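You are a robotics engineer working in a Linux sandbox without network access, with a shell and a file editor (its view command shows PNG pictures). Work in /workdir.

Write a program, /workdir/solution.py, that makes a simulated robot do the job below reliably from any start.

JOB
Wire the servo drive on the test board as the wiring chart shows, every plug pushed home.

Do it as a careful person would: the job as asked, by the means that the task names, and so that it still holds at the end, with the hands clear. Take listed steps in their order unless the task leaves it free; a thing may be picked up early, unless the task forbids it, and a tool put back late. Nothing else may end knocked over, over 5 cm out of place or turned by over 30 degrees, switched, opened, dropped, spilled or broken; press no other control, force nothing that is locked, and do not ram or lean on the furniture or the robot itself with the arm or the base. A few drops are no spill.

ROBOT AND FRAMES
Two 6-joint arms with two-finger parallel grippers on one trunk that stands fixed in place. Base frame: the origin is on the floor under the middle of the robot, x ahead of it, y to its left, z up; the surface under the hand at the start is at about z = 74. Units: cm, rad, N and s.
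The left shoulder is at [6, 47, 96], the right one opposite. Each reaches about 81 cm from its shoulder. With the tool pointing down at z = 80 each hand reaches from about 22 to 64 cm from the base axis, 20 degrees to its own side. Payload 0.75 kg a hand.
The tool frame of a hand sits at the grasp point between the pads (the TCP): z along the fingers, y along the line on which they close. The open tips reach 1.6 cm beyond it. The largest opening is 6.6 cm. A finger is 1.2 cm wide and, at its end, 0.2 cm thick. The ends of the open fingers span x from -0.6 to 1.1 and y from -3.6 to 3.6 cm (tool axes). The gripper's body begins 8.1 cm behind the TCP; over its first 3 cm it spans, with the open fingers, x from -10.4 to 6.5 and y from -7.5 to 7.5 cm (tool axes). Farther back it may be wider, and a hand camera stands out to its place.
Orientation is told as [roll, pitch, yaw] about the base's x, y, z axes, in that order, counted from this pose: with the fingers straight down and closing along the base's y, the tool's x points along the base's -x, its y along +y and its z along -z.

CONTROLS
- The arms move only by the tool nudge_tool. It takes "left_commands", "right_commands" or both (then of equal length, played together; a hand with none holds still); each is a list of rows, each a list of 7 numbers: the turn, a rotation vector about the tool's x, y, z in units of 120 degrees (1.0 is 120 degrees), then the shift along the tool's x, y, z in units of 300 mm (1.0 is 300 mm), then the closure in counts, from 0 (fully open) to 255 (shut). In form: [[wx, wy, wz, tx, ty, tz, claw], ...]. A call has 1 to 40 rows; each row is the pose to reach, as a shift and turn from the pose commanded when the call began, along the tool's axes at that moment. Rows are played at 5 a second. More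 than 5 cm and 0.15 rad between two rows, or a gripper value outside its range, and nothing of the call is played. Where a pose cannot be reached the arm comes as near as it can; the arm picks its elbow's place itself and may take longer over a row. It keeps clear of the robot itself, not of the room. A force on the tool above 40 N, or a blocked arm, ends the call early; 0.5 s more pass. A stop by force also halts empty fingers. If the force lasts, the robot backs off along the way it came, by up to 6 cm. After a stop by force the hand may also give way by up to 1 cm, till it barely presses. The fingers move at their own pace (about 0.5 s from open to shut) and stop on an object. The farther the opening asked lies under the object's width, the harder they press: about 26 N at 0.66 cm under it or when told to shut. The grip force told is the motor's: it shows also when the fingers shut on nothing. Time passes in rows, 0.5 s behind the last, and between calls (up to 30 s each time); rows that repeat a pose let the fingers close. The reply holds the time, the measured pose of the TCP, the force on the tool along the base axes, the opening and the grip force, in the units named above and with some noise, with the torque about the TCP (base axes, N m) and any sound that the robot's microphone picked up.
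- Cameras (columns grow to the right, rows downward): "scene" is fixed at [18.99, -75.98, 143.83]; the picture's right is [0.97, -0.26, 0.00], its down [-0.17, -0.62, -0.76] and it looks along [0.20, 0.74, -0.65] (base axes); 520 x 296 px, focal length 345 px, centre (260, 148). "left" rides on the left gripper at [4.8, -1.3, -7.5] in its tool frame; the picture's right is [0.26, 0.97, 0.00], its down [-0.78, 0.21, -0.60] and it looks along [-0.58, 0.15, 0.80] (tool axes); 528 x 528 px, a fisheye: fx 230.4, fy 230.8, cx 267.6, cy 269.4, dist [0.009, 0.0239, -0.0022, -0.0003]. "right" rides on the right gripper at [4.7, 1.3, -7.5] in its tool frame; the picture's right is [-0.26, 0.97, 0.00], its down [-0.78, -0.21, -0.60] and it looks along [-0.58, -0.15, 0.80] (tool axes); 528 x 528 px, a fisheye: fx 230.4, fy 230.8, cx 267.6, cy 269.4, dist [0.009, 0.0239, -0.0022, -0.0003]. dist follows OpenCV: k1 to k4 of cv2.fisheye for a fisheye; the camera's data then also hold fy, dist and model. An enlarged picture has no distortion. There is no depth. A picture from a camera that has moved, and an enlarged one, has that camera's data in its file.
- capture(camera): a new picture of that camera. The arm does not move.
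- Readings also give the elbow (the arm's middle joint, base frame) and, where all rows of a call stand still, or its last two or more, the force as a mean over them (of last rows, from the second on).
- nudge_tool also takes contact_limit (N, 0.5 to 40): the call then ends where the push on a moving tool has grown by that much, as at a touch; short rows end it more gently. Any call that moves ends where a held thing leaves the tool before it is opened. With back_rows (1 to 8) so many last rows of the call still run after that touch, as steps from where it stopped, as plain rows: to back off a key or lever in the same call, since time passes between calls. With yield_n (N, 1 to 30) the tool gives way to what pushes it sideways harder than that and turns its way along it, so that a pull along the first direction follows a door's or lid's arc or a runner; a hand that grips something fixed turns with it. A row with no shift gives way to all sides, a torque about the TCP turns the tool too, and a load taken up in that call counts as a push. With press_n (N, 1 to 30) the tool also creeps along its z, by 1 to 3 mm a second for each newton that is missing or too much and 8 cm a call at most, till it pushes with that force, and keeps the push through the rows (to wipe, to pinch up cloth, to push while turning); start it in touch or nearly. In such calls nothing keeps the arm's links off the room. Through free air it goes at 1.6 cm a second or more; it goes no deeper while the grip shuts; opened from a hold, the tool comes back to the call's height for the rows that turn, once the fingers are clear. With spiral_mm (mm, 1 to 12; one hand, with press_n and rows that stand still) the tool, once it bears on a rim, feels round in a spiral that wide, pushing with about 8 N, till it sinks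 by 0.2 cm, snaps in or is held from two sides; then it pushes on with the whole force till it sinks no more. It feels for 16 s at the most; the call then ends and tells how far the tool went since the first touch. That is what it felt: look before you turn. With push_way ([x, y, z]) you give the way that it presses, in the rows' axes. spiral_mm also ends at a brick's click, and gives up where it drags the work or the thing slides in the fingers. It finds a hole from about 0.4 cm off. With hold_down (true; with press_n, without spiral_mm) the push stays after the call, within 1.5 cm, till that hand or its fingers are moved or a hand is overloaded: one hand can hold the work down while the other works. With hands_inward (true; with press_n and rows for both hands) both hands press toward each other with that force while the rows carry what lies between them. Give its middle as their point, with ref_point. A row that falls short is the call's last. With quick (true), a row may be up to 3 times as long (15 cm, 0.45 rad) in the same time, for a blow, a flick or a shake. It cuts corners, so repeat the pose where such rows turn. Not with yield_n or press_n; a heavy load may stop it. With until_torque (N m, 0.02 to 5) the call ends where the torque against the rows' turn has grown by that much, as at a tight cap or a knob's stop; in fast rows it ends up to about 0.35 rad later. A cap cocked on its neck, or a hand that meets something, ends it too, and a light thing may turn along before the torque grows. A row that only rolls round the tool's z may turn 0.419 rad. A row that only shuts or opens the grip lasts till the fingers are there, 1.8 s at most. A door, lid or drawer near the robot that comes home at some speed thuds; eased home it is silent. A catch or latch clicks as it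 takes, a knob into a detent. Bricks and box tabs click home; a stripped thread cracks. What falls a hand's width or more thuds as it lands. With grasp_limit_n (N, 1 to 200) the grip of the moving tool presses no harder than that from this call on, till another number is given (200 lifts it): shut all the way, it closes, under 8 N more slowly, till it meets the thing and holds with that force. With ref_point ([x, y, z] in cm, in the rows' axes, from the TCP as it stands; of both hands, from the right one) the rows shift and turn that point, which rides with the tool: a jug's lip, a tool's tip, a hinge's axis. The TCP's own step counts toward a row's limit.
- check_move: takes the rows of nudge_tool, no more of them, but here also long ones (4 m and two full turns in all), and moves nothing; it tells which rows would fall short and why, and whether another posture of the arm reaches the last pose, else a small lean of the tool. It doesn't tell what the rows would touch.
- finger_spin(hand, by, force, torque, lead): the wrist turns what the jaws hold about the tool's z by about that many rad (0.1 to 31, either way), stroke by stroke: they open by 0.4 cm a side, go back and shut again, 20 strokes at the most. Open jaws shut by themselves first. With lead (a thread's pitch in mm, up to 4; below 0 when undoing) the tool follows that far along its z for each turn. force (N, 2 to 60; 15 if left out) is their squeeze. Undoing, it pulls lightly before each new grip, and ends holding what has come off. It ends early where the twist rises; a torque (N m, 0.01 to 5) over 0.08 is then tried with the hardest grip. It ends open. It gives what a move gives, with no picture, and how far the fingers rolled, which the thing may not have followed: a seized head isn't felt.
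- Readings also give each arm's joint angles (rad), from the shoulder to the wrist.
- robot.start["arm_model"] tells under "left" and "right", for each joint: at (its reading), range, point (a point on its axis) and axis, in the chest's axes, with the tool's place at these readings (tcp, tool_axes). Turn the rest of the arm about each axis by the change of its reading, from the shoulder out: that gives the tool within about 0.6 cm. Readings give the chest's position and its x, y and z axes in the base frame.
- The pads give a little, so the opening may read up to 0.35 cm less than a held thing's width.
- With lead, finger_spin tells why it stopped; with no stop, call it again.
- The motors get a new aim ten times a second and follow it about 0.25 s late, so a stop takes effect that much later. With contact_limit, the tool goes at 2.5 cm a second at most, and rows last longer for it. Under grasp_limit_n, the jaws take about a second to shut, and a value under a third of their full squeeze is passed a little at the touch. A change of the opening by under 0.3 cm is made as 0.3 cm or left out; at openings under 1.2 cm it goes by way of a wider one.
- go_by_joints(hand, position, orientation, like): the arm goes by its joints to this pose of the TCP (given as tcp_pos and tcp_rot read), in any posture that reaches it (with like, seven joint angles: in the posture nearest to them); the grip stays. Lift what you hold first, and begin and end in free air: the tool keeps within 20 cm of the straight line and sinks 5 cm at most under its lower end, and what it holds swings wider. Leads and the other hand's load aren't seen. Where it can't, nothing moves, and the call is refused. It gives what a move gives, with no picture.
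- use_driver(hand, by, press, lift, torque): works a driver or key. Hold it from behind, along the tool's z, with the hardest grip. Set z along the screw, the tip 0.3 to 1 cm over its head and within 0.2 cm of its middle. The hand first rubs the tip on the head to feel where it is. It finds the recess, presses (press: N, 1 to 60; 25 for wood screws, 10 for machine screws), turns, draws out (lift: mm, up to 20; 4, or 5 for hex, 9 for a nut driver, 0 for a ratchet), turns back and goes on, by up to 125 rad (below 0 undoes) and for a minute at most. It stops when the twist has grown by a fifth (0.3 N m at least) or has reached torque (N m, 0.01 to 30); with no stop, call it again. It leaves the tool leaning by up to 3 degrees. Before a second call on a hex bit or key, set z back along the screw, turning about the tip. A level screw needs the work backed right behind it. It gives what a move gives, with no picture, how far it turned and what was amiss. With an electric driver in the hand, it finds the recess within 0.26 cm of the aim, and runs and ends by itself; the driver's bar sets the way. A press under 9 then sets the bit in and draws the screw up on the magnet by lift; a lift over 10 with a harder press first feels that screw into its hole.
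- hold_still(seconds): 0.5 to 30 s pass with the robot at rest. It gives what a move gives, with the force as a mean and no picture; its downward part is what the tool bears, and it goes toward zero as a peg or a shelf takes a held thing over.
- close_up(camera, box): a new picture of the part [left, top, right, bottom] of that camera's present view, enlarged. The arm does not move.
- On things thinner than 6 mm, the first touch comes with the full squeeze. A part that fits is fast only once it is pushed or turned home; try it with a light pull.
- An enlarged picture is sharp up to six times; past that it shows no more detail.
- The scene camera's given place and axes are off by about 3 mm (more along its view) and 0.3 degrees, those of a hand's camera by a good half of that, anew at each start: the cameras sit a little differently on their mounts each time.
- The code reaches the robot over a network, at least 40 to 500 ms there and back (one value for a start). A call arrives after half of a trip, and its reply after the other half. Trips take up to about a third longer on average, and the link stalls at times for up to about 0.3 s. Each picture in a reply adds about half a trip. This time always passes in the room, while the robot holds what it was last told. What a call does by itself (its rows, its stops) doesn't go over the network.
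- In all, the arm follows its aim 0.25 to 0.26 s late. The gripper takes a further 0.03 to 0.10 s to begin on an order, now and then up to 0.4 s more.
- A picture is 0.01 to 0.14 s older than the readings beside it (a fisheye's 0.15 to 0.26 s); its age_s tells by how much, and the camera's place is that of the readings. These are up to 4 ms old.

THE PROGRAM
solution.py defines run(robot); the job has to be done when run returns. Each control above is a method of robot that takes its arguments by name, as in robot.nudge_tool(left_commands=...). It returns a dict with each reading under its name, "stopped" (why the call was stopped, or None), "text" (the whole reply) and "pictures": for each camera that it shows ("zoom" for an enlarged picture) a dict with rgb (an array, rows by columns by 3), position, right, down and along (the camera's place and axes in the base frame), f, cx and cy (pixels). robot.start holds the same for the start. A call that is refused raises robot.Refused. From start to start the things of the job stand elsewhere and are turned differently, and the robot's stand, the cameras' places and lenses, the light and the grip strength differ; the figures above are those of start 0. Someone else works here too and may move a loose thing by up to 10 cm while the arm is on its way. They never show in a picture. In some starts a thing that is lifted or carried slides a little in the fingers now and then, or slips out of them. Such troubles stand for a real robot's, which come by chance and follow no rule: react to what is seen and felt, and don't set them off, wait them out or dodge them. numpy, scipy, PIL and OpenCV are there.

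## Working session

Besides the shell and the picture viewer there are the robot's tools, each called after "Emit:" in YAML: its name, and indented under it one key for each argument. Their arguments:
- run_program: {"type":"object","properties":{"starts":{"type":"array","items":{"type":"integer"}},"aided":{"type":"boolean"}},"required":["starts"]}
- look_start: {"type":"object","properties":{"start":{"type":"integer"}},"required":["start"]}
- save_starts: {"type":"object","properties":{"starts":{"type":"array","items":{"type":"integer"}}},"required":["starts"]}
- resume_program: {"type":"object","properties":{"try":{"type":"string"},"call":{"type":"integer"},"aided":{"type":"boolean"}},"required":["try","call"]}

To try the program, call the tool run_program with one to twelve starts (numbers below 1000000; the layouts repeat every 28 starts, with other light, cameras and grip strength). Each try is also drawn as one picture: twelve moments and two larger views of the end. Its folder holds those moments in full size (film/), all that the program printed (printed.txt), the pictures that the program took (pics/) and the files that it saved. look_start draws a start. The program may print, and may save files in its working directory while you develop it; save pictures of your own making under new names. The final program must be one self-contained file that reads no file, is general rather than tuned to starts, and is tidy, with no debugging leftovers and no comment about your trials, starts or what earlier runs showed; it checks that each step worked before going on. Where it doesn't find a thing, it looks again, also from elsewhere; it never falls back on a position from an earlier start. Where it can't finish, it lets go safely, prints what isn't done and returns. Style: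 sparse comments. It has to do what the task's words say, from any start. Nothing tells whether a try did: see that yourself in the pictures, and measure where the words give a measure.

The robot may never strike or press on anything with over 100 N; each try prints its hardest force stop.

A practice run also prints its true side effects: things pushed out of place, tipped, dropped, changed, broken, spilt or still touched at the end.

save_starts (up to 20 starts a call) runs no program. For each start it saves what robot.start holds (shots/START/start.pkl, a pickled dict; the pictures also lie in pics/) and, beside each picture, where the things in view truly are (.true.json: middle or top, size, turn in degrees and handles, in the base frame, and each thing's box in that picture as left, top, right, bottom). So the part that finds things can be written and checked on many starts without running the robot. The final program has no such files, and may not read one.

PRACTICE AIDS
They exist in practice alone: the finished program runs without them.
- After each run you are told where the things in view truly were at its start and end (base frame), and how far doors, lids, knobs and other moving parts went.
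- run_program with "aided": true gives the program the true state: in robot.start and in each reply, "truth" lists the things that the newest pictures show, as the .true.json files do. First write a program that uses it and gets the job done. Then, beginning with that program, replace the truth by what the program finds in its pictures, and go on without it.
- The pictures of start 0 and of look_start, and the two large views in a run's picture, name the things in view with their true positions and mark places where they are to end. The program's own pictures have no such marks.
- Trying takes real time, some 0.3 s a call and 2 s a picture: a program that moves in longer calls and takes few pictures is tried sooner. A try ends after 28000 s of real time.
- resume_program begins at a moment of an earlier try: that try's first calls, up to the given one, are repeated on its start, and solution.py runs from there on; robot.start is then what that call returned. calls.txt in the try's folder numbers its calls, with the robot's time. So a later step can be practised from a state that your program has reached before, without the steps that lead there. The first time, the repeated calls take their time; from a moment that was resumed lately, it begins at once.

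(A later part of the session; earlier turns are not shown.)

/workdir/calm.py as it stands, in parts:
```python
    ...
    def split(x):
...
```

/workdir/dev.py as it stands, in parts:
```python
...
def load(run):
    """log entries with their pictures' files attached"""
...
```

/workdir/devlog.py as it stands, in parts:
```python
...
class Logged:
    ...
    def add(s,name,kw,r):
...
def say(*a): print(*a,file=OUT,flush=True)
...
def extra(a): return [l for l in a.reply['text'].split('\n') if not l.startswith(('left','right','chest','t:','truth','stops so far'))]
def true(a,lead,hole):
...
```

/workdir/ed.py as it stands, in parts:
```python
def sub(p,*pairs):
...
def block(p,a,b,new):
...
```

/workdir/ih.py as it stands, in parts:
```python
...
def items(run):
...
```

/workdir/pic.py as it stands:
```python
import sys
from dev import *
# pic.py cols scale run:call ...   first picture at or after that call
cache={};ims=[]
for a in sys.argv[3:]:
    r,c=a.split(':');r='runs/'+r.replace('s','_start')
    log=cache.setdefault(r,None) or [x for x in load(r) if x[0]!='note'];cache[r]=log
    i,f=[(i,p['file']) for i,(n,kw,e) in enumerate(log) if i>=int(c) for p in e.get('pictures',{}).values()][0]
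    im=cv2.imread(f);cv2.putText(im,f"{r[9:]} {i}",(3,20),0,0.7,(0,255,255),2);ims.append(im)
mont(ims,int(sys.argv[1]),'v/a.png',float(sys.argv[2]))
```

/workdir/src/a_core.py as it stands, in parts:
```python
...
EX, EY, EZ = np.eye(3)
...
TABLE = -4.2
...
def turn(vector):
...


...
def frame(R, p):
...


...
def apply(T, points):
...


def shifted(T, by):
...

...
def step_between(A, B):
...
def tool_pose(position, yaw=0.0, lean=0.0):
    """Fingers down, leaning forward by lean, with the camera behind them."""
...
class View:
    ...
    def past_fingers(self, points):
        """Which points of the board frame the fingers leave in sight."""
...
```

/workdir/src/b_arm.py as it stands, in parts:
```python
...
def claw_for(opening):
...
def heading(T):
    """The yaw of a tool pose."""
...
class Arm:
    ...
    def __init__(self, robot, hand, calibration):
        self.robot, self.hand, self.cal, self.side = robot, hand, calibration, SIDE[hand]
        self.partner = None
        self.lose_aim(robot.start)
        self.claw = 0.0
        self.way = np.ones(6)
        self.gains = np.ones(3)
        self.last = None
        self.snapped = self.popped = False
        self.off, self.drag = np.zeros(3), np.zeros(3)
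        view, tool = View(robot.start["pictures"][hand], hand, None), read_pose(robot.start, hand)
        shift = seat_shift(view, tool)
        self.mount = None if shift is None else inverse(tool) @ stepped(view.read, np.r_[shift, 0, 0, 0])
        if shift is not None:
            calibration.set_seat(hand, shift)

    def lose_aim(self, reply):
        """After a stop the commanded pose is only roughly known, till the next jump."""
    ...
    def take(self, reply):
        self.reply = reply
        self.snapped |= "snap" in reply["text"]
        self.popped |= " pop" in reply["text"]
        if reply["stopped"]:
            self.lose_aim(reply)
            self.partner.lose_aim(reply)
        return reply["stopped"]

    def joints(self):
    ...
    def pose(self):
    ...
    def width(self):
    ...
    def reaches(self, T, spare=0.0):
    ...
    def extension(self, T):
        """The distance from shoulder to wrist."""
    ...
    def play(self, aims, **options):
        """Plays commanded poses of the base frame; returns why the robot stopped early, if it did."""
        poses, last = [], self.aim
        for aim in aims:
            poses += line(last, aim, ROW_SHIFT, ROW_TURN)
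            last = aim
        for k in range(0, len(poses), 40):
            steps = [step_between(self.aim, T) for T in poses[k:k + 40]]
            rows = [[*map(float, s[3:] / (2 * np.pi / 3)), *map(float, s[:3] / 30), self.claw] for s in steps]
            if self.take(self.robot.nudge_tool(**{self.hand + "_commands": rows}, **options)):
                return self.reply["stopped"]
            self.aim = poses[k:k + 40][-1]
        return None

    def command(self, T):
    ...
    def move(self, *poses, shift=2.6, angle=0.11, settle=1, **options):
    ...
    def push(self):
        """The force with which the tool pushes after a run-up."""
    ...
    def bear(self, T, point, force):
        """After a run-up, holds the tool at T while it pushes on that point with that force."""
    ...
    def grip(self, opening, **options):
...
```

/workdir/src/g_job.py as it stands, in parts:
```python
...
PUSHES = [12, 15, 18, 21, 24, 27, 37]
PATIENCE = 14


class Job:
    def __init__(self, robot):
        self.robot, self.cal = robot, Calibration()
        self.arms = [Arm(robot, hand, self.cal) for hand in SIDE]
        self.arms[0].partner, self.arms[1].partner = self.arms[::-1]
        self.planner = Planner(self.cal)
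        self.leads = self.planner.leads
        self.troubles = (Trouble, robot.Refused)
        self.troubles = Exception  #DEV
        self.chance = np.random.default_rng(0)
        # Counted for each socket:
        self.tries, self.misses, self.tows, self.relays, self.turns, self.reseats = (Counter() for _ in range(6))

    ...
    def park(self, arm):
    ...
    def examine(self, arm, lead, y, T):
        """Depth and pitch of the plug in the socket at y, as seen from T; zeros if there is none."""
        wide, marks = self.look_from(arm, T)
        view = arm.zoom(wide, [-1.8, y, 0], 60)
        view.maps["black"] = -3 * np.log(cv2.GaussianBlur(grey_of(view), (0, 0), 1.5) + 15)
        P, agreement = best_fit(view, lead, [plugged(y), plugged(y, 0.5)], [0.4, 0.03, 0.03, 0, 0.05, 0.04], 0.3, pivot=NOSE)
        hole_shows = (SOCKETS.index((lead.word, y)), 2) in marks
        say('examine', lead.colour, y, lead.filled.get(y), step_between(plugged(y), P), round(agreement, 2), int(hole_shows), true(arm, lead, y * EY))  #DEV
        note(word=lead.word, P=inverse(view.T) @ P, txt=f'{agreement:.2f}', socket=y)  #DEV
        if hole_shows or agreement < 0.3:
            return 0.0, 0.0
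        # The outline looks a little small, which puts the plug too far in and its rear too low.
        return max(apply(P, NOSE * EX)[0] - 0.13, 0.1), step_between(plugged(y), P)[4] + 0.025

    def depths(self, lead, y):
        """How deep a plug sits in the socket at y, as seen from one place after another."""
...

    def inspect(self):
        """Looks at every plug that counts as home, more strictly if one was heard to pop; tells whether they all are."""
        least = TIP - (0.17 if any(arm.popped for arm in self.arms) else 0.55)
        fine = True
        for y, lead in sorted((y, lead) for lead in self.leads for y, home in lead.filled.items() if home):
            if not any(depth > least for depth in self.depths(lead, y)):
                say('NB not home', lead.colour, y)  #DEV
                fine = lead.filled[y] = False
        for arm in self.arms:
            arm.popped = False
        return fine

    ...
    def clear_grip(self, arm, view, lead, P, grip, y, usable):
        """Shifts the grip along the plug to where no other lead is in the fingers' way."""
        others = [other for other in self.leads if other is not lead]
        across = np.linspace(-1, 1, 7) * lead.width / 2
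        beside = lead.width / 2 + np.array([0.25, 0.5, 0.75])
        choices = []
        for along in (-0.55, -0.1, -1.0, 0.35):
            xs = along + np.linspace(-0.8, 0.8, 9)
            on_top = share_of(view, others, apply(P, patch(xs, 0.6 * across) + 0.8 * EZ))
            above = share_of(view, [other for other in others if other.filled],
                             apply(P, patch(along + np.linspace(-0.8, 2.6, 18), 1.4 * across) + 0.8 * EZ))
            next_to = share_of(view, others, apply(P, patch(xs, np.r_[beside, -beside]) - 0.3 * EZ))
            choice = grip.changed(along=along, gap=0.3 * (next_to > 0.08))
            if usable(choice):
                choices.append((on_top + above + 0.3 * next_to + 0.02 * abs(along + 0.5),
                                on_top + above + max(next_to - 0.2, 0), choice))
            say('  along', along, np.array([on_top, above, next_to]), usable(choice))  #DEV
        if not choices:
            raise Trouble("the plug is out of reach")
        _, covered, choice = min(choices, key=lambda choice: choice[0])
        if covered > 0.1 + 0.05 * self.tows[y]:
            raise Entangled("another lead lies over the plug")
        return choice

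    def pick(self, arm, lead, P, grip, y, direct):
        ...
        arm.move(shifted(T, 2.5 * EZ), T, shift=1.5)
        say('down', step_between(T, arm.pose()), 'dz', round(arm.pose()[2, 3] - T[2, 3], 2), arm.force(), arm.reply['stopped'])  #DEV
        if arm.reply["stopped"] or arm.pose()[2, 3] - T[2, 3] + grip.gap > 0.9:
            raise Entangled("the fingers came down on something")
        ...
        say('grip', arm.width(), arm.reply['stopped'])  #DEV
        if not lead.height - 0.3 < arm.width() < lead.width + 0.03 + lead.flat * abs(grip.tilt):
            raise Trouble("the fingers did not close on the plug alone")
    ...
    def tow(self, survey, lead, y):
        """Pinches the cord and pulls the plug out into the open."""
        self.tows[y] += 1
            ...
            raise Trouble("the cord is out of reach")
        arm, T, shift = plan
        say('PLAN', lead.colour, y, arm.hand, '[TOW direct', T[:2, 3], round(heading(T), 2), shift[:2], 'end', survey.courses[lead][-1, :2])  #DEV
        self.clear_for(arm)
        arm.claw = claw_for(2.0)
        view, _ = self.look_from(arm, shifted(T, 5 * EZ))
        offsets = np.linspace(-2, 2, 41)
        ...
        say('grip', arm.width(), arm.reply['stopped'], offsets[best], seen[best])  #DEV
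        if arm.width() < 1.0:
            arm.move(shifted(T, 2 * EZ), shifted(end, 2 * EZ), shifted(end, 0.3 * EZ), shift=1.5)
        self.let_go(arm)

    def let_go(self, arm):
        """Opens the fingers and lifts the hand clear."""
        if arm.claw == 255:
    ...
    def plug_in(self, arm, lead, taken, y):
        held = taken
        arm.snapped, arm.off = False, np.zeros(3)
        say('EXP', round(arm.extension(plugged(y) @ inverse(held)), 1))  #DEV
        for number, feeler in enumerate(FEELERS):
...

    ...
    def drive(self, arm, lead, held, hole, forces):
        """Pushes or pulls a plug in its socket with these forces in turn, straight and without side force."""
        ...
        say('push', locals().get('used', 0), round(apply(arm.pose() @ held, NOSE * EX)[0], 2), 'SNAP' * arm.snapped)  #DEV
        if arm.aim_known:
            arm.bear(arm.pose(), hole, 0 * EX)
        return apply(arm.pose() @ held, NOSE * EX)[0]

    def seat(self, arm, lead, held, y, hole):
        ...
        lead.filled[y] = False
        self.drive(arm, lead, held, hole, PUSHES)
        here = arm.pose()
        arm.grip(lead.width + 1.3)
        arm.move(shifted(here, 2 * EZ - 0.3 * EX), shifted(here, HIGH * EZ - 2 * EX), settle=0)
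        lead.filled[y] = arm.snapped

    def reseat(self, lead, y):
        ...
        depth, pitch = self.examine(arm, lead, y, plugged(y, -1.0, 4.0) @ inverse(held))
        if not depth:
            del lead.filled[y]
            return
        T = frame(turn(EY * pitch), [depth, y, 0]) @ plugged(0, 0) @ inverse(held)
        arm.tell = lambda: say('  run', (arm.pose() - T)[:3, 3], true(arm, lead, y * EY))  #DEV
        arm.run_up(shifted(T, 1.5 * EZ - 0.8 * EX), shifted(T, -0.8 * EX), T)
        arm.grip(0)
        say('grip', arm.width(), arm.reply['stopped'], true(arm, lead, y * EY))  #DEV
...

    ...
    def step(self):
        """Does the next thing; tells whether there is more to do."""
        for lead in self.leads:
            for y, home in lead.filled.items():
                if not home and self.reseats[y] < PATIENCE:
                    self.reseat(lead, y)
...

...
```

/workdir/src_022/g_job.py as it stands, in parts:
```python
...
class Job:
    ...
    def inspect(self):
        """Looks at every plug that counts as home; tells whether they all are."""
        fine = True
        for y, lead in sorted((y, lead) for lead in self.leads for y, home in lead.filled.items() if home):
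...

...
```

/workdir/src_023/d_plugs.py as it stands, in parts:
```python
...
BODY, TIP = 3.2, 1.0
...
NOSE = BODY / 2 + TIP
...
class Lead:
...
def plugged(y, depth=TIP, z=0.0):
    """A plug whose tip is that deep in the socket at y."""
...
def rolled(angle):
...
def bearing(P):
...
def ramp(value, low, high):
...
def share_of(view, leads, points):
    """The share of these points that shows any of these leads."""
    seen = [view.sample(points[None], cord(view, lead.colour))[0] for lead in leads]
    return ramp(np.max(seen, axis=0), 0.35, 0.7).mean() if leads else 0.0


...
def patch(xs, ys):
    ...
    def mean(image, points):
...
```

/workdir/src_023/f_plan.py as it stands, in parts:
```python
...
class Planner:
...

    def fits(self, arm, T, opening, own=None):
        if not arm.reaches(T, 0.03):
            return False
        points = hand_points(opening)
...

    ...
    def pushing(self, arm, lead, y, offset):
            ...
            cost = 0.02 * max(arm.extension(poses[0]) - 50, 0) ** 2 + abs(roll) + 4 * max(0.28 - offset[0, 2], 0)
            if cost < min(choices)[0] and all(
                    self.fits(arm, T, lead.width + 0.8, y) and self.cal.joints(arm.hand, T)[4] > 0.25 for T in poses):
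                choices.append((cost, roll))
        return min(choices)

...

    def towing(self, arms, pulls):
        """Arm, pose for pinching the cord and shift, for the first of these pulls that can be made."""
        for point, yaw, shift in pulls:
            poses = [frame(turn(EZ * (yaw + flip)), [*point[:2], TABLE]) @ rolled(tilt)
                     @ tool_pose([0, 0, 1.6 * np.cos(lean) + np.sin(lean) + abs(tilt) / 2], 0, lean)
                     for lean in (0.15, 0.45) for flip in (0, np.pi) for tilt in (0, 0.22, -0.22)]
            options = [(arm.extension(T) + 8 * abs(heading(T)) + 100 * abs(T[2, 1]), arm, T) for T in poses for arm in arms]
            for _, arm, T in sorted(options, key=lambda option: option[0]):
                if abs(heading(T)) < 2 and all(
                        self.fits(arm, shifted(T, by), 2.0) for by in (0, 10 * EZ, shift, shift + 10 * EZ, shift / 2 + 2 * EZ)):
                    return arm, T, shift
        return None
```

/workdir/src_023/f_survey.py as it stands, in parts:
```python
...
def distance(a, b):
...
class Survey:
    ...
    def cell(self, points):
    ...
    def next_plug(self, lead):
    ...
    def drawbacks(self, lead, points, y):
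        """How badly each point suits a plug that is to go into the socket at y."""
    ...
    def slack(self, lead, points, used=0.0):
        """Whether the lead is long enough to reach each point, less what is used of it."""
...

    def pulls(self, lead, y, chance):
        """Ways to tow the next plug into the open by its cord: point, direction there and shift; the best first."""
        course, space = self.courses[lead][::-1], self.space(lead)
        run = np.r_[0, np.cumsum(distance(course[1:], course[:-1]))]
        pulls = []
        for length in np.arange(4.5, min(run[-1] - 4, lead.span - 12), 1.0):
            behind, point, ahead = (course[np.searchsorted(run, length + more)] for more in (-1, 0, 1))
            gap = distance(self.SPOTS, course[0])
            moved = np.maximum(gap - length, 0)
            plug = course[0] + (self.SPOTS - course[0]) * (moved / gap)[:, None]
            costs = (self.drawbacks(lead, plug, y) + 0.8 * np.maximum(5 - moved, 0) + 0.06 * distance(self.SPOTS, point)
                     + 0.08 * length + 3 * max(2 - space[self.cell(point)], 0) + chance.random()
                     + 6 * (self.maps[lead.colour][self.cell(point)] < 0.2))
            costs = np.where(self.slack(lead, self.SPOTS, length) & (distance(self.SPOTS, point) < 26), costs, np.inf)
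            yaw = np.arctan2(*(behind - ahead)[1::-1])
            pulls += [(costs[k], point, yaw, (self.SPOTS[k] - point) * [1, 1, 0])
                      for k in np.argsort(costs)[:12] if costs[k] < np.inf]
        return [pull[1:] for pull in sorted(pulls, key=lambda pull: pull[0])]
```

View /workdir/v/a.png

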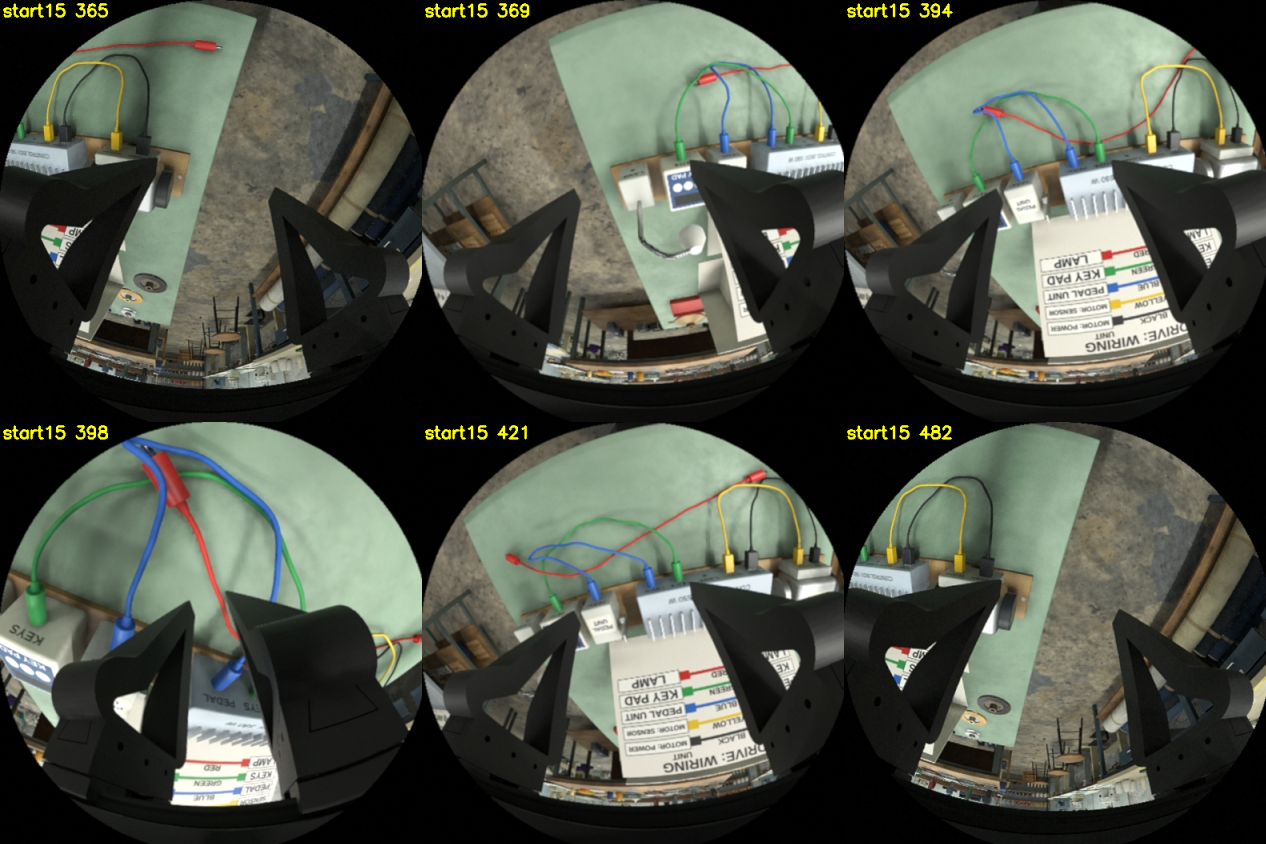

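```bash
cd /workdir && cat > dp.py <<'E'
import pickle,numpy as np,glob,sys,re
from collections import defaultdict
rows=[];ex=defaultdict(list)
for run in sorted(glob.glob(f'runs/{sys.argv[1]}*')):
    log=[e for e in pickle.load(open(run+'/log.pkl','rb')) if e[0]!='note']
    lines=[l for l in open(run+'/o.txt') if l.startswith('push') and 'SNAP' in l]
    txt=open(run+'/o.txt').read().split('\n')
    F=[txt[i-1] for i,l in enumerate(txt) if l.startswith('push') and 'SNAP' in l];k=0
    for i,(n,kw,e) in enumerate(log):
        if 'heard: snap' in e.get('text',''):
            h='left' if 'left_commands' in kw else 'right';p=np.array(e[h+'_tcp_pos'])
            def x(j):
                t=[t for t in log[j][2].get('truth') or [] if 'plug' in t['name']]
                t=min(t,key=lambda t:np.linalg.norm(t['centre']-p));return t['name'][:4],round((t['centre'][0]-45.8+2.5)%5-2.5,1)
            f=F[min(k,len(F)-1)];k+=1
            m=re.findall(r'\[([^\]]*)\]',f)
            rows.append((x(i)[1],x(i+3)[1],x(i-1)[1],x(i)[0],f.split()[0],float(m[2].split()[0]) if len(m)>2 else 0,bool(e['stopped'])))
    fin={}
    for n,kw,e in log[-45:]:
        for t in e.get('truth') or []:
            if 'plug' in t['name'] and t['centre'][2]>77: fin[t['name'].split()[0],round(t['centre'][1]/3)]=t['centre']
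    for l in [l for l in txt if l.startswith('examine') and 'True' in l][-10:]:
        c=l.split()[1];v=[float(a) for a in re.findall(r'\[([^\]]*)\]',l)[0].split()]
        ex[c].append((v[0],v[4]))
for d in sorted({r[1] for r in rows}):
    R=[r for r in rows if r[1]==d];print(d,len(R),'push after',np.percentile([r[5] for r in R if not r[6]] or [0],[0,25,50,75,100]),'before',sorted({r[2] for r in R}))
    if d<0: print([(r[0],r[3],r[4],r[5],r[6]) for r in R])
for c,v in ex.items():
    v=np.array(v);A=np.c_[np.ones(len(v)),v[:,1]];b=np.linalg.lstsq(A,v[:,0],rcond=None)[0];print(c,np.sort(v[:,0]),b.round(2),np.std(v[:,0]-A@b).round(3))
E
python3 dp.py 023
```

```text
-0.1 13 push after [13.   13.   14.   15.75 21.  ] before [-0.5, -0.4, -0.3, -0.1]
[(-0.1, 'yell', 'F18', 18.0, False), (-0.1, 'gree', 'F15', 14.0, False), (-0.1, 'gree', 'F18', 14.0, False), (-0.1, 'blac', 'F18', 14.0, False), (-0.1, 'blue', 'F18', -9.0, True), (-0.1, 'blac', 'F18', 13.0, False), (-0.1, 'blue', 'F18', 21.0, False), (-0.1, 'red ', 'F15', 13.0, False), (-0.2, 'yell', 'F12', 13.0, False), (-0.1, 'blue', 'F15', 14.0, False), (-0.1, 'red ', 'F21', 18.0, False), (-0.1, 'gree', 'F12', 13.0, False), (-0.1, 'red ', 'F15', 15.0, False)]
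0.0 104 push after [ 4. 14. 17. 21. 30.] before [-0.5, -0.4, -0.3, -0.2, -0.1]
red [0.03 0.05 0.07 0.08 0.11 0.11 0.11 0.11 0.13 0.13 0.14 0.14 0.15 0.15
 0.16 0.16 0.18 0.18 0.18 0.2  0.2  0.24] [ 0.09 -1.68] 0.04
green [0.11 0.11 0.11 0.14 0.15 0.16 0.17 0.17 0.18 0.19 0.19 0.21 0.21 0.22
 0.22 0.22 0.22 0.22 0.23 0.23 0.23 0.24] [ 0.17 -0.27] 0.041
blue [-0.18  0.04  0.04  0.05  0.06  0.07  0.09  0.09  0.11  0.12  0.12  0.12
  0.12  0.12  0.12  0.14  0.15  0.15  0.15  0.15  0.15  0.18] [ 0.07 -1.3 ] 0.07
yellow [-0.17 -0.15 -0.14 -0.1  -0.1  -0.08 -0.05 -0.04 -0.03 -0.02 -0.    0.01
  0.01  0.05  0.06  0.06  0.07  0.08  0.09  0.15  0.16  0.18] [ 0.04 -2.4 ] 0.059
black [0.02 0.08 0.11 0.12 0.13 0.13 0.14 0.14 0.14 0.16 0.16 0.17 0.17 0.18
 0.2  0.2  0.21 0.21 0.21 0.23 0.25 0.3 ] [ 0.06 -2.19] 0.047
```

```bash
cd /workdir && awk '/== call 359 /,/== call 457/' runs/023_start15/o.txt | cut -c1-150 | grep -v "E4\|E12\|^  run" | head -60; python3 z3.py 023_start15 right 370 380;  python3 z3.py 023_start14 left 104 116; python3 pic.py 3 0.8 023s15:371 023s14:105 023s11:244 023s18:192 023s8:283 023s8:313
```

```text
== call 359 t=683 cpu=67 home 8
  [('red', 2, 0)] [-12.68 -19.63] False
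   effort -35.53 0.15 0.15
PLAN red -35.53 right [0.5, 0, 0, -0.55, 1.3, 0.0] direct
close [ 0.04  0.03 -0.05 -0.    0.    0.  ] [np.float32(1.25)]
  along -0.55 [0.   0.09 0.07] True
  along -0.1 [0.   0.11 0.04] True
  along -1.0 [0.   0.06 0.1 ] True
  along 0.35 [0.   0.13 0.05] True
down [-0.04  0.47 -0.33 -0.01  0.    0.01] dz 0.3 [-3.33 -6.93  5.6 ] None
grip 1.47 None
NB draw -51 0
TROUBLE stopped in row 8 (right hand): the force on the tool passed its limit at 46 N (the readings are from after the stop); the commanded pose is no
== call 388 t=734 cpu=70 home 8
  [('red', 2, 0)] [-12.33 -20.38] False
PLAN red -35.53 right [TOW direct [ -8.28 -15.08] 0.79 [ -1.72 -21.92] end [-12.33 -20.38]
grip 0.21 None 0.10000000000000009 1.0012358
== call 404 t=768 cpu=71 home 8
TROUBLE stopped in row 5 (right hand): the force on the tool passed its limit at 49 N (the readings are from after the stop); the commanded pose is no
== call 415 t=781 cpu=72 home 8
  [('red', 2, 0)] [-12.74 -33.63] False
   effort -35.53 0.64 0.15
PLAN red -35.53 right [0.5, 0, 0.25, -0.55, 1.3, 0.0] direct
close [-0.14  0.14  0.02 -0.    0.   -0.01] [np.float32(0.97)]
  along -0.55 [0. 0. 0.] True
  along -0.1 [0. 0. 0.] True
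  along -1.0 [0. 0. 0.] True
  along 0.35 [0. 0. 0.] True
down [ 0.3   0.12 -0.23 -0.01  0.01 -0.  ] dz 0.05 [-2.78 -2.33  4.7 ] None
grip 1.44 None
NB draw -51 0
EXP 30.9
in hand [-0.27 -0.03  0.04 -0.   -0.01 -0.01] 0.26 0 1.44
  in [-0.32 -0.13 -0.36] T[1.02 0.24 0.26] -2 76
  E8 [-0.1  -0.15 -0.3 ] [16.  1. -6.] T[1.02 0.24 0.36] -2 74 
enter 8 -0.1
in hand [-0.02 -0.03  0.26 -0.    0.08 -0.03] 0.43 0 1.44
  in [ 0.09  0.07 -0.03] T[1.02 0.44 0.46] -1 79
enter 4 0.35
  F12 [ 0.57 -0.02  0.04] [-2.53  0.03  0.02] [15.  3. -3.] T[1.42 0.44 0.56] -2 79 0 
  F15 [ 0.66 -0.07 -0.05] [-2.44 -0.02 -0.06] [20.  1. -3.] T[1.42 0.34 0.56] -2 80 -1 
  F18 [ 0.72 -0.09 -0.06] [-2.38 -0.04 -0.06] [23. -3. -2.] T[1.42 0.34 0.56] -1 80 -2 
  F21 [ 0.95 -0.1  -0.09] [-2.15 -0.05 -0.09] [19. -5.  2.] T[1.42 0.34 0.56] -1 79 -1 
  F24 [ 1.07 -0.11 -0.11] [-2.03 -0.07 -0.09] [26.  1.  3.] T[1.42 0.34 0.56] -1 79 1 
  F27 [ 1.19 -0.11 -0.1 ] [-1.91 -0.09 -0.08] [27. -0.  5.] T[1.42 0.34 0.56] -1 79 1 
  F37 [ 2.14 -0.16  0.36] [-0.96 -0.08  0.33] [22. -3.  9.] T[1.42 0.34 0.56] -0 79 1 
push 37 2.14 
== call 457 t=851 cpu=74 home 8
370 nudge_ (19, array([ 7.6, 13.3, 21.1]), 143) 707.9 [ 33.9 -19.9  80.6] [1.6 1.8 4.5] 2.87 
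371 captur right None None None None ['taken']
372 nudge_ (5, array([2.9, 0.4, 3.6]), 143) 710.0 [ 34.3 -19.   76.2] [-3.4 -6.9  5.6] 2.9 
373 nudge_ (2, array([0., 0., 0.]), 255) 711.3 [ 34.4 -19.   76.1] [-4.  -9.9  6.8] 1.47 
374 nudge_ (5, array([-0.9,  0.3, -8.6]), 255) 713.0 [ 34.2 -17.   82. ] [ 7.8  1.3 -9.4] 1.47 
375 nudge_ (17, array([-30.6,  -9.3,  15.3]), 255) 715.5 [ 34.7 -26.9  82.6] [ 4.2  0.7 -2.5] 1.47 ['stopped in row 8 (right hand): the force on the tool passed its limit at 46 N (the readings are from after the stop); the commanded pose is now the 
376 go_by_ right 716.6 [ 34.8 -26.8  82.8] [ 6.   3.7 -8.9] 1.47 
377 nudge_ (6, array([9. , 0.9, 1.2]), 255) 718.5 [ 33.7 -19.4  79.1] [-2.  -4.4  2.9] 1.47 
378 nudge_ (3, array([ 1.2, -0.1,  2.6]), 255) 719.8 [ 33.8 -19.4  76.4] [-5.2 -7.2  7. ] 1.47 
379 nudge_ (2, array([0., 0., 0.]), 148) 721.1 [ 33.8 -19.5  76.2] [-5.5 -7.7  5.2] 2.76 
104 nudge_ (20, array([ -0.5, -29.6,  21.8]), 158) 191.1 [43.   4.8 80.6] [-4.3  6.7  3.1] 2.52 
105 captur left None None None None ['taken']
106 nudge_ (5, array([1.9, 0.7, 4.2]), 158) 193.0 [43.2  4.3 76.2] [-8.2 11.   7.7] 2.52 
107 nudge_ (2, array([0., 0., 0.]), 255) 194.2 [43.3  4.2 76.2] [-7.4 10.6  7.6] 1.48 
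108 nudge_ (4, array([-1.9, -2.3, -8.8]), 255) 195.7 [42.8  4.6 79.7] [  9.7 -14.7 -18.1] 1.52 
109 nudge_ (15, array([-15.9,   4.7,   5.6]), 255) 196.9 [42.2  5.8 79.4] [-6.5 11.1 -1.5] 1.48 ['stopped in row 3 (left hand): the force on the tool passed its limit at 40 N (the readings are from after the stop); the commanded pose is now the m
110 go_by_ left 197.9 [42.1  5.9 79.6] [-1.7  2.2  0.3] 1.48 
111 nudge_ (7, array([-6.1,  6.2,  2.5]), 255) 199.9 [37.2 13.4 79.1] [ 2.6 -4.3  3.3] 1.48 
112 nudge_ (3, array([ 0.7, -0.2,  2.7]), 255) 201.2 [37.2 12.5 77.5] [-5.6 -0.8 15.2] 1.52 
113 nudge_ (2, array([0., 0., 0.]), 146) 202.4 [37.1 13.2 76.2] [ 2.3 -3.8  2.7] 2.8 
114 nudge_ (4, array([-1.5,  0.1, -9.6]), 146) 203.9 [37.  12.9 83.8] [-0.8  2.6 -5.6] 2.8 
115 nudge_ (1, array([-0.7,  0.1, -1.6]), 146) 204.8 [37.1 12.9 85.6] [-1.3  1.2 -7.2] 2.8 
```

View /workdir/v/a.png

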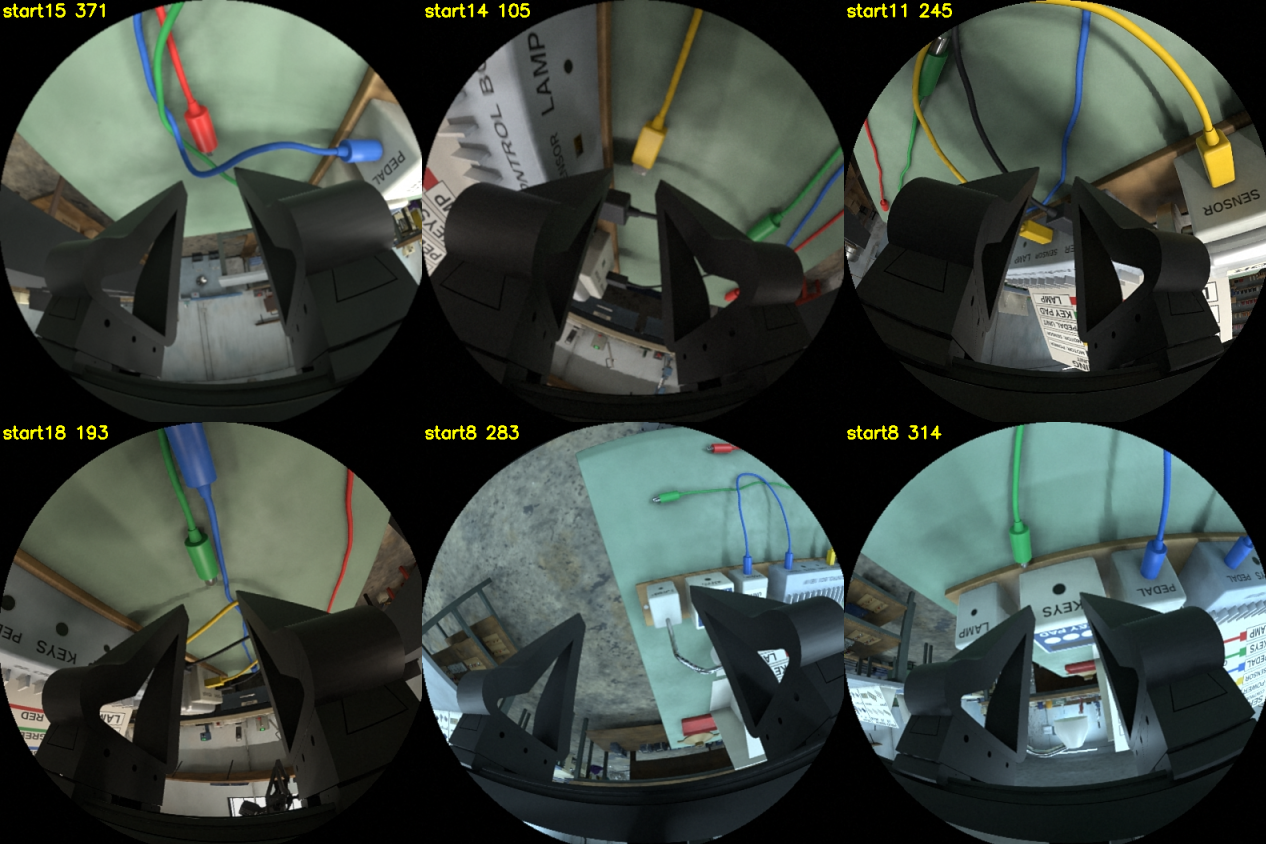

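```bash
cd /workdir && python3 - <<'E'
from ed import *
sub('src/b_arm.py',
("        self.snapped = self.popped = False\n","        self.stopped, self.snapped, self.popped = None, False, False\n"),
("""        if reply["stopped"]:
            self.lose_aim(reply)
            self.partner.lose_aim(reply)
        return reply["stopped"]
""","""        self.stopped = reply["stopped"] or ("a row fell short" if "out of reach" in reply["text"] else None)
        if self.stopped:
            self.lose_aim(reply)
            self.partner.lose_aim(reply)
        return self.stopped
"""),
("""                return self.reply["stopped"]
""","""                return self.stopped
"""))
s=open('src/g_job.py').read().replace('arm.reply["stopped"]','arm.stopped').replace("arm.reply['stopped']",'arm.stopped');open('src/g_job.py','w').write(s)
sub('src/d_plugs.py',
("    return ramp(np.max(seen, axis=0), 0.35, 0.7).mean() if leads else 0.0","    return (ramp(np.max(seen, axis=0), 0.35, 0.7) * view.past_fingers(points)).mean() if leads else 0.0"))
sub('src/g_job.py',
("PATIENCE = 14\n","HOME = TIP - 0.14\nPATIENCE = 14\n"),
("        # Counted for each socket:\n","        self.latched = set()\n        # Counted for each socket:\n"),
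("""        # The outline looks a little small, which puts the plug too far in and its rear too low.
        return max(apply(P, NOSE * EX)[0] - 0.13, 0.1), step_between(plugged(y), P)[4] + 0.025
""","""        # The outline looks a little small, and a rear end that seems too low also seems too far in.
        pitch = step_between(plugged(y), P)[4]
        return max(apply(P, NOSE * EX)[0] + 1.9 * pitch - 0.07, 0.1), pitch + 0.025
"""),
('''        """Looks at every plug that counts as home, more strictly if one was heard to pop; tells whether they all are."""
        least = TIP - (0.17 if any(arm.popped for arm in self.arms) else 0.55)
''','''        """Looks at every plug that counts as home; tells whether they all are."""
'''),
("""            if not any(depth > least for depth in self.depths(lead, y)):
""","""            if not any(self.looks_home(y, depth) for depth in self.depths(lead, y)):
"""),
("    def inspect(self):\n",'''    def looks_home(self, y, depth):
        return y in self.latched and depth > HOME - 0.04 * self.reseats[y]

    def inspect(self):
'''),
("""        if not depth:
            del lead.filled[y]
            return
""","""        if not depth:
            del lead.filled[y]
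            return
        if self.reseats[y] > 1 and self.looks_home(y, depth):
            lead.filled[y] = True
            return
"""),
("""        self.drive(arm, lead, held, hole, PUSHES)
""","""        self.drive(arm, lead, held, hole, PUSHES[:-2] if y in self.latched else PUSHES)
"""),
("""        lead.filled[y] = arm.snapped
""","""        if arm.snapped:
            lead.filled[y] = True
            self.latched.add(y)
"""),
("""        held = taken
        arm.snapped,""","""        held = taken
        self.latched.discard(y)
        arm.snapped,"""),
("""        if arm.aim_known:
            arm.bear(arm.pose(), hole, 0 * EX)
""","""        for force in [19] * (arm.snapped and arm.push()[0] < 19) + [0]:
            if arm.aim_known:
                arm.bear(arm.pose(), hole, force * EX)
                say(f'  G{force}', np.round(arm.push()), true(arm, lead, hole), str(extra(arm) or '')[:40])  #DEV
"""),
("""            above = share_of(view, [other for other in others if other.filled],
                             apply(P, patch(along + np.linspace(-0.8, 2.6, 18), 1.4 * across) + 0.8 * EZ))
""","""            arch = apply(P, patch(np.linspace(along - 0.8, NOSE, 20), 1.4 * across) + 0.8 * EZ)
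            arch[:, 2] = np.maximum(arch[:, 2], TABLE * ramp(arch[:, 0], -6, -17))
            above = 1.5 * share_of(view, [other for other in others if other.filled], arch)
"""),
("if covered > 0.1 + 0.05 * self.tows[y]:","if covered > 0.05 * max(self.tows[y], 2):"),
("arm.width() < lead.width + 0.03 + lead.flat * abs(grip.tilt):","arm.width() < lead.width - 0.05 + lead.flat * (0.08 + abs(grip.tilt)):"),
("""        for lead in self.leads:
            for y, home in lead.filled.items():
""","""        if any(arm.popped for arm in self.arms):
            self.inspect()
        for lead in self.leads:
            for y, home in lead.filled.items():
"""),
("""                self.let_go(arm)
                self.park(arm)
""","""                self.let_go(arm)
                arm.aim_known = False
                self.park(arm)
"""),
("        arm, T, shift = plan\n","        arm, T, shift, opening = plan\n"),
("        arm.claw = claw_for(2.0)\n","        arm.claw = claw_for(opening)\n"),
("        if arm.width() < 1.0:\n            arm.move(shifted(T, 2 * EZ), shifted(end, 2 * EZ), shifted(end, 0.3 * EZ), shift=1.5)\n",
 "        if arm.width() < opening - 1:\n            lift = EZ * (2 if arm.width() < 0.5 else 0.6)\n            arm.move(shifted(T, lift), shifted(end, lift), shifted(end, 0.3 * EZ), shift=1.5)\n"),
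('"""Pinches the cord and pulls the plug out into the open."""','"""Pinches the lead and pulls its plug out into the open."""'),
)
block('src/f_plan.py','    def towing(','        return None\n'.join(['']*1) or '                    return arm, T, shift\n','''    def towing(self, arms, pulls):
        """Arm, pose for pinching the lead, shift and opening, for the first of these pulls that can be made."""
        for point, yaw, shift, opening in pulls:
            poses = [frame(turn(EZ * (yaw + flip)), [*point[:2], TABLE]) @ rolled(tilt)
                     @ tool_pose([0, 0, 1.6 * np.cos(lean) + np.sin(lean) + abs(tilt) / 2], 0, lean)
                     for lean in (0.15, 0.45) for flip in (0, np.pi) for tilt in (0, 0.22, -0.22)]
            options = [(arm.extension(T) + 8 * abs(heading(T)) + 100 * abs(T[2, 1]), arm, T) for T in poses for arm in arms]
            for _, arm, T in sorted(options, key=lambda option: option[0]):
                way = [shifted(T, by) for by in (0, 4 * EZ, 10 * EZ, shift, shift + 10 * EZ, shift / 2 + 2 * EZ)]
                if abs(heading(T)) < 2 and all(self.fits(arm, pose, opening, bend=0.2) for pose in way):
''')
sub('src/f_plan.py',("                    return arm, T, shift\n","                    return arm, T, shift, opening\n"),
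("""    def fits(self, arm, T, opening, own=None):
        if not arm.reaches(T, 0.03):
""","""    def fits(self, arm, T, opening, own=None, bend=0.14):
        \"\"\"Whether the hand has room at T, the plug in the socket own aside, with the wrist bent at least that far.\"\"\"
        if not arm.reaches(T, 0.03) or self.cal.joints(arm.hand, T)[4] < bend:
"""),
("""            if cost < min(choices)[0] and all(
                    self.fits(arm, T, lead.width + 0.8, y) and self.cal.joints(arm.hand, T)[4] > 0.25 for T in poses):
""","""            if cost < min(choices)[0] and all(self.fits(arm, T, lead.width + 0.8, y, 0.25) for T in poses):
"""))
block('src/f_survey.py','    def pulls(','        return [pull[1:]','''    def pulls(self, lead, y, chance):
        """Ways to tow the next plug into the open: point, direction there, shift and opening; the best first."""
        course, space = self.courses[lead][::-1], self.space(lead)
        run = np.r_[0, np.cumsum(distance(course[1:], course[:-1]))]
        holds = []
        for length in np.arange(4.5, min(run[-1] - 4, lead.span - 12), 1.0):
            behind, point, ahead = (course[np.searchsorted(run, length + more)] for more in (-1, 0, 1))
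            holds.append((length, point, np.arctan2(*(behind - ahead)[1::-1]), 26, 2.0))
        P = self.next_plug(lead)
        if P is not None:
            holds += [(0, apply(P, along * EX), bearing(P), 9, lead.width + 1.1) for along in (-2.6, -1.2, 0)]
        pulls = []
        for length, point, yaw, farthest, opening in holds:
            gap = distance(self.SPOTS, course[0])
            moved = np.maximum(gap - length, 0)
            plug = course[0] + (self.SPOTS - course[0]) * (moved / gap)[:, None]
            costs = (self.drawbacks(lead, plug, y) + 0.8 * np.maximum(5 - moved, 0) + 0.06 * distance(self.SPOTS, point)
                     + (0.08 * length or 2.5) + 3 * max(2 - space[self.cell(point)], 0) + chance.random()
                     + 6 * (self.maps[lead.colour][self.cell(point)] < 0.2))
            costs[~(self.slack(lead, self.SPOTS, length) & (distance(self.SPOTS, point) < farthest))] = np.inf
            pulls += [(costs[k], point, yaw, (self.SPOTS[k] - point) * [1, 1, 0], opening)
                      for k in np.argsort(costs)[:12] if costs[k] < np.inf]
''')
E
python3 build.py devlog.py && python3 -c "import S"; awk '/== call 277 /,/== call 355/' runs/023_start16/o.txt | cut -c1-150;  python3 pic.py 3 0.8 023s16:283 023s16:286 023s16:297 023s16:299 023s16:328 023s16:346
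```

```text
== call 277 t=492 cpu=55 home 7
  [('red', 2, np.int64(0)), ('green', 0, np.int64(0))] [ -8.88 -42.48] False
NB search []
examine green -4.6 None [ 0. -0. -0.  0.  0.  0.] 0.0 1 T[  1.08 -22.56   0.18] 177 89
examine green -4.6 None [-0.  0.  0.  0.  0.  0.] 0.0 1 T[  1.08 -22.56   0.18] 177 89
examine green -4.6 None [ 0.  0. -0.  0.  0.  0.] 0.0 1 T[  1.08 -22.56   0.18] 177 89
PLAN green -4.6 right [TOW direct [ -9.25 -36.83] -1.48 [-2.75 25.83] end [ -8.88 -42.48]
grip 0.0 None -0.3999999999999999 1.0004637
== call 306 t=539 cpu=59 home 7
  [('red', 2, np.int64(0)), ('green', 0, np.int64(0))] [-11.88 -42.48] False
NB search []
examine green -4.6 None [ 0. -0. -0.  0.  0.  0.] 0.0 1 T[  1.09 -22.45   0.18] 175 89
examine green -4.6 None [ 0. -0. -0.  0.  0.  0.] 0.0 1 T[  1.09 -22.45   0.18] 175 89
examine green -4.6 None [-0. -0.  0.  0.  0.  0.] 0.0 1 T[  1.09 -22.45   0.18] 175 89
PLAN green -4.6 right [TOW direct [-11.59 -35.83] 1.57 [-9.97 12.83] end [-11.88 -42.48]
grip 0.0 None 0.40000000000000036 1.0026776
== call 337 t=589 cpu=62 home 7
  [('red', 2, np.int64(0)), ('green', 1, np.int64(0))] [-21.17 -33.63] True
PLAN green -4.6 right [TOW direct [-20.47 -27.08] 1.42 [2.47 6.08] end [-21.17 -33.63]
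grip 0.24 None 0.0 0.9851998
== call 355 t=623 cpu=65 home 7
```

View /workdir/v/a.png

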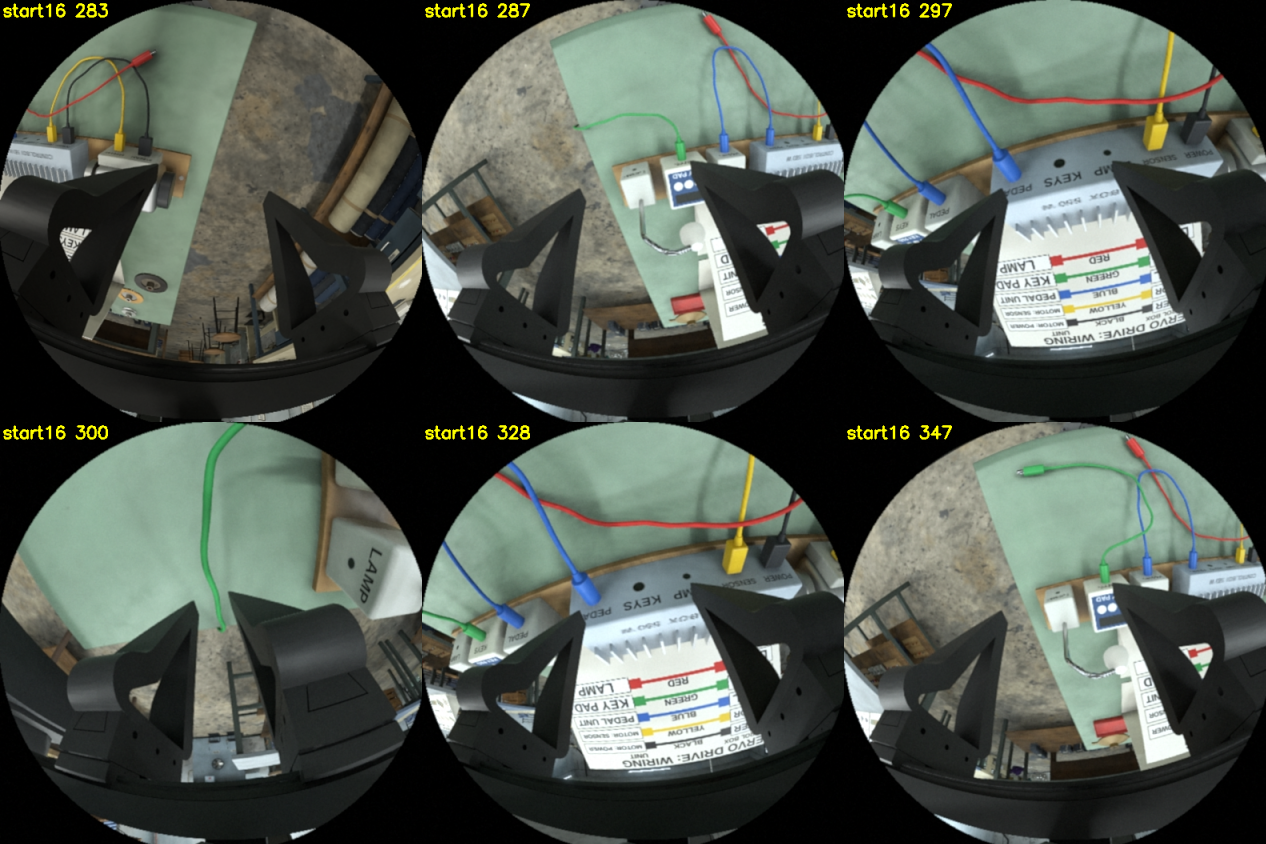

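```bash
cd /workdir && awk '/== call 243 /,/== call 277/' runs/023_start16/o.txt | cut -c1-150 | head -8; cat sv3.py;  python3 pic.py 3 0.8 023s16:246 023s16:251 023s16:253 023s16:255 023s11:235 023s11:239
```

```text
== call 243 t=436 cpu=52 home 6
  [('red', 2, np.int64(0)), ('green', 1, np.int64(0))] [ -8.58 -42.38] False
NB search [np.float32(0.95)]
   effort -27.09 0.0 0.0
PLAN green -27.09 right [0.5, 0, 0, -0.55, 1.3, 0.0] direct
close [-0.01 -0.12 -0.07 -0.   -0.01  0.01] [np.float32(1.17)]
  along -0.55 [0. 0. 0.] True
  along -0.1 [0. 0. 0.] True
from sv import *
import sys
class R: start={h+'_tcp_pos':[35,7*s,101] for h,s in S.SIDE.items()}
R.start.update({h+'_tcp_rot':[0,0,0] for h in S.SIDE});R.start.update({h+'_joint angles':[0.9,0.5,0,1,0,1.6,0.9] for h in S.SIDE})
ims=[]
for a in sys.argv[1:]:
    r,c,col=a.split(':');cal,leads,vs=state(r,int(c));t=time.time();sv=S.Survey(vs[:4],leads)
    pl=S.Planner(cal);pl.leads=leads;arms=[S.Arm(R,h,cal) for h in S.SIDE];l=[l for l in leads if l.colour==col][0];y=l.free()[0]
    plan=pl.towing(arms,sv.pulls(l,y,np.random.default_rng(0)));t1=time.time()-t
    P=sv.next_plug(l);rel=P is not None and pl.relay(arms,l,P,y,sv.places(l,P,y))
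    im,px=draw(sv,3,f'{a} y{y} hook {sv.would_hook(l,y)} {t1:.1f}s {time.time()-t:.1f}s {plan and plan[0].hand}')
    if plan: cv2.arrowedLine(im,tuple(map(int,px(plan[1][:3,3]))),tuple(map(int,px(plan[1][:3,3]+plan[2]))),(255,0,255),2)
    if rel: cv2.arrowedLine(im,tuple(map(int,px(rel[2][:3,3]))),tuple(map(int,px(S.apply(rel[2],3*S.EX)))),(0,255,255),2)
    ims.append(im)
mont(ims,2,'v/a.png',0.85)
```

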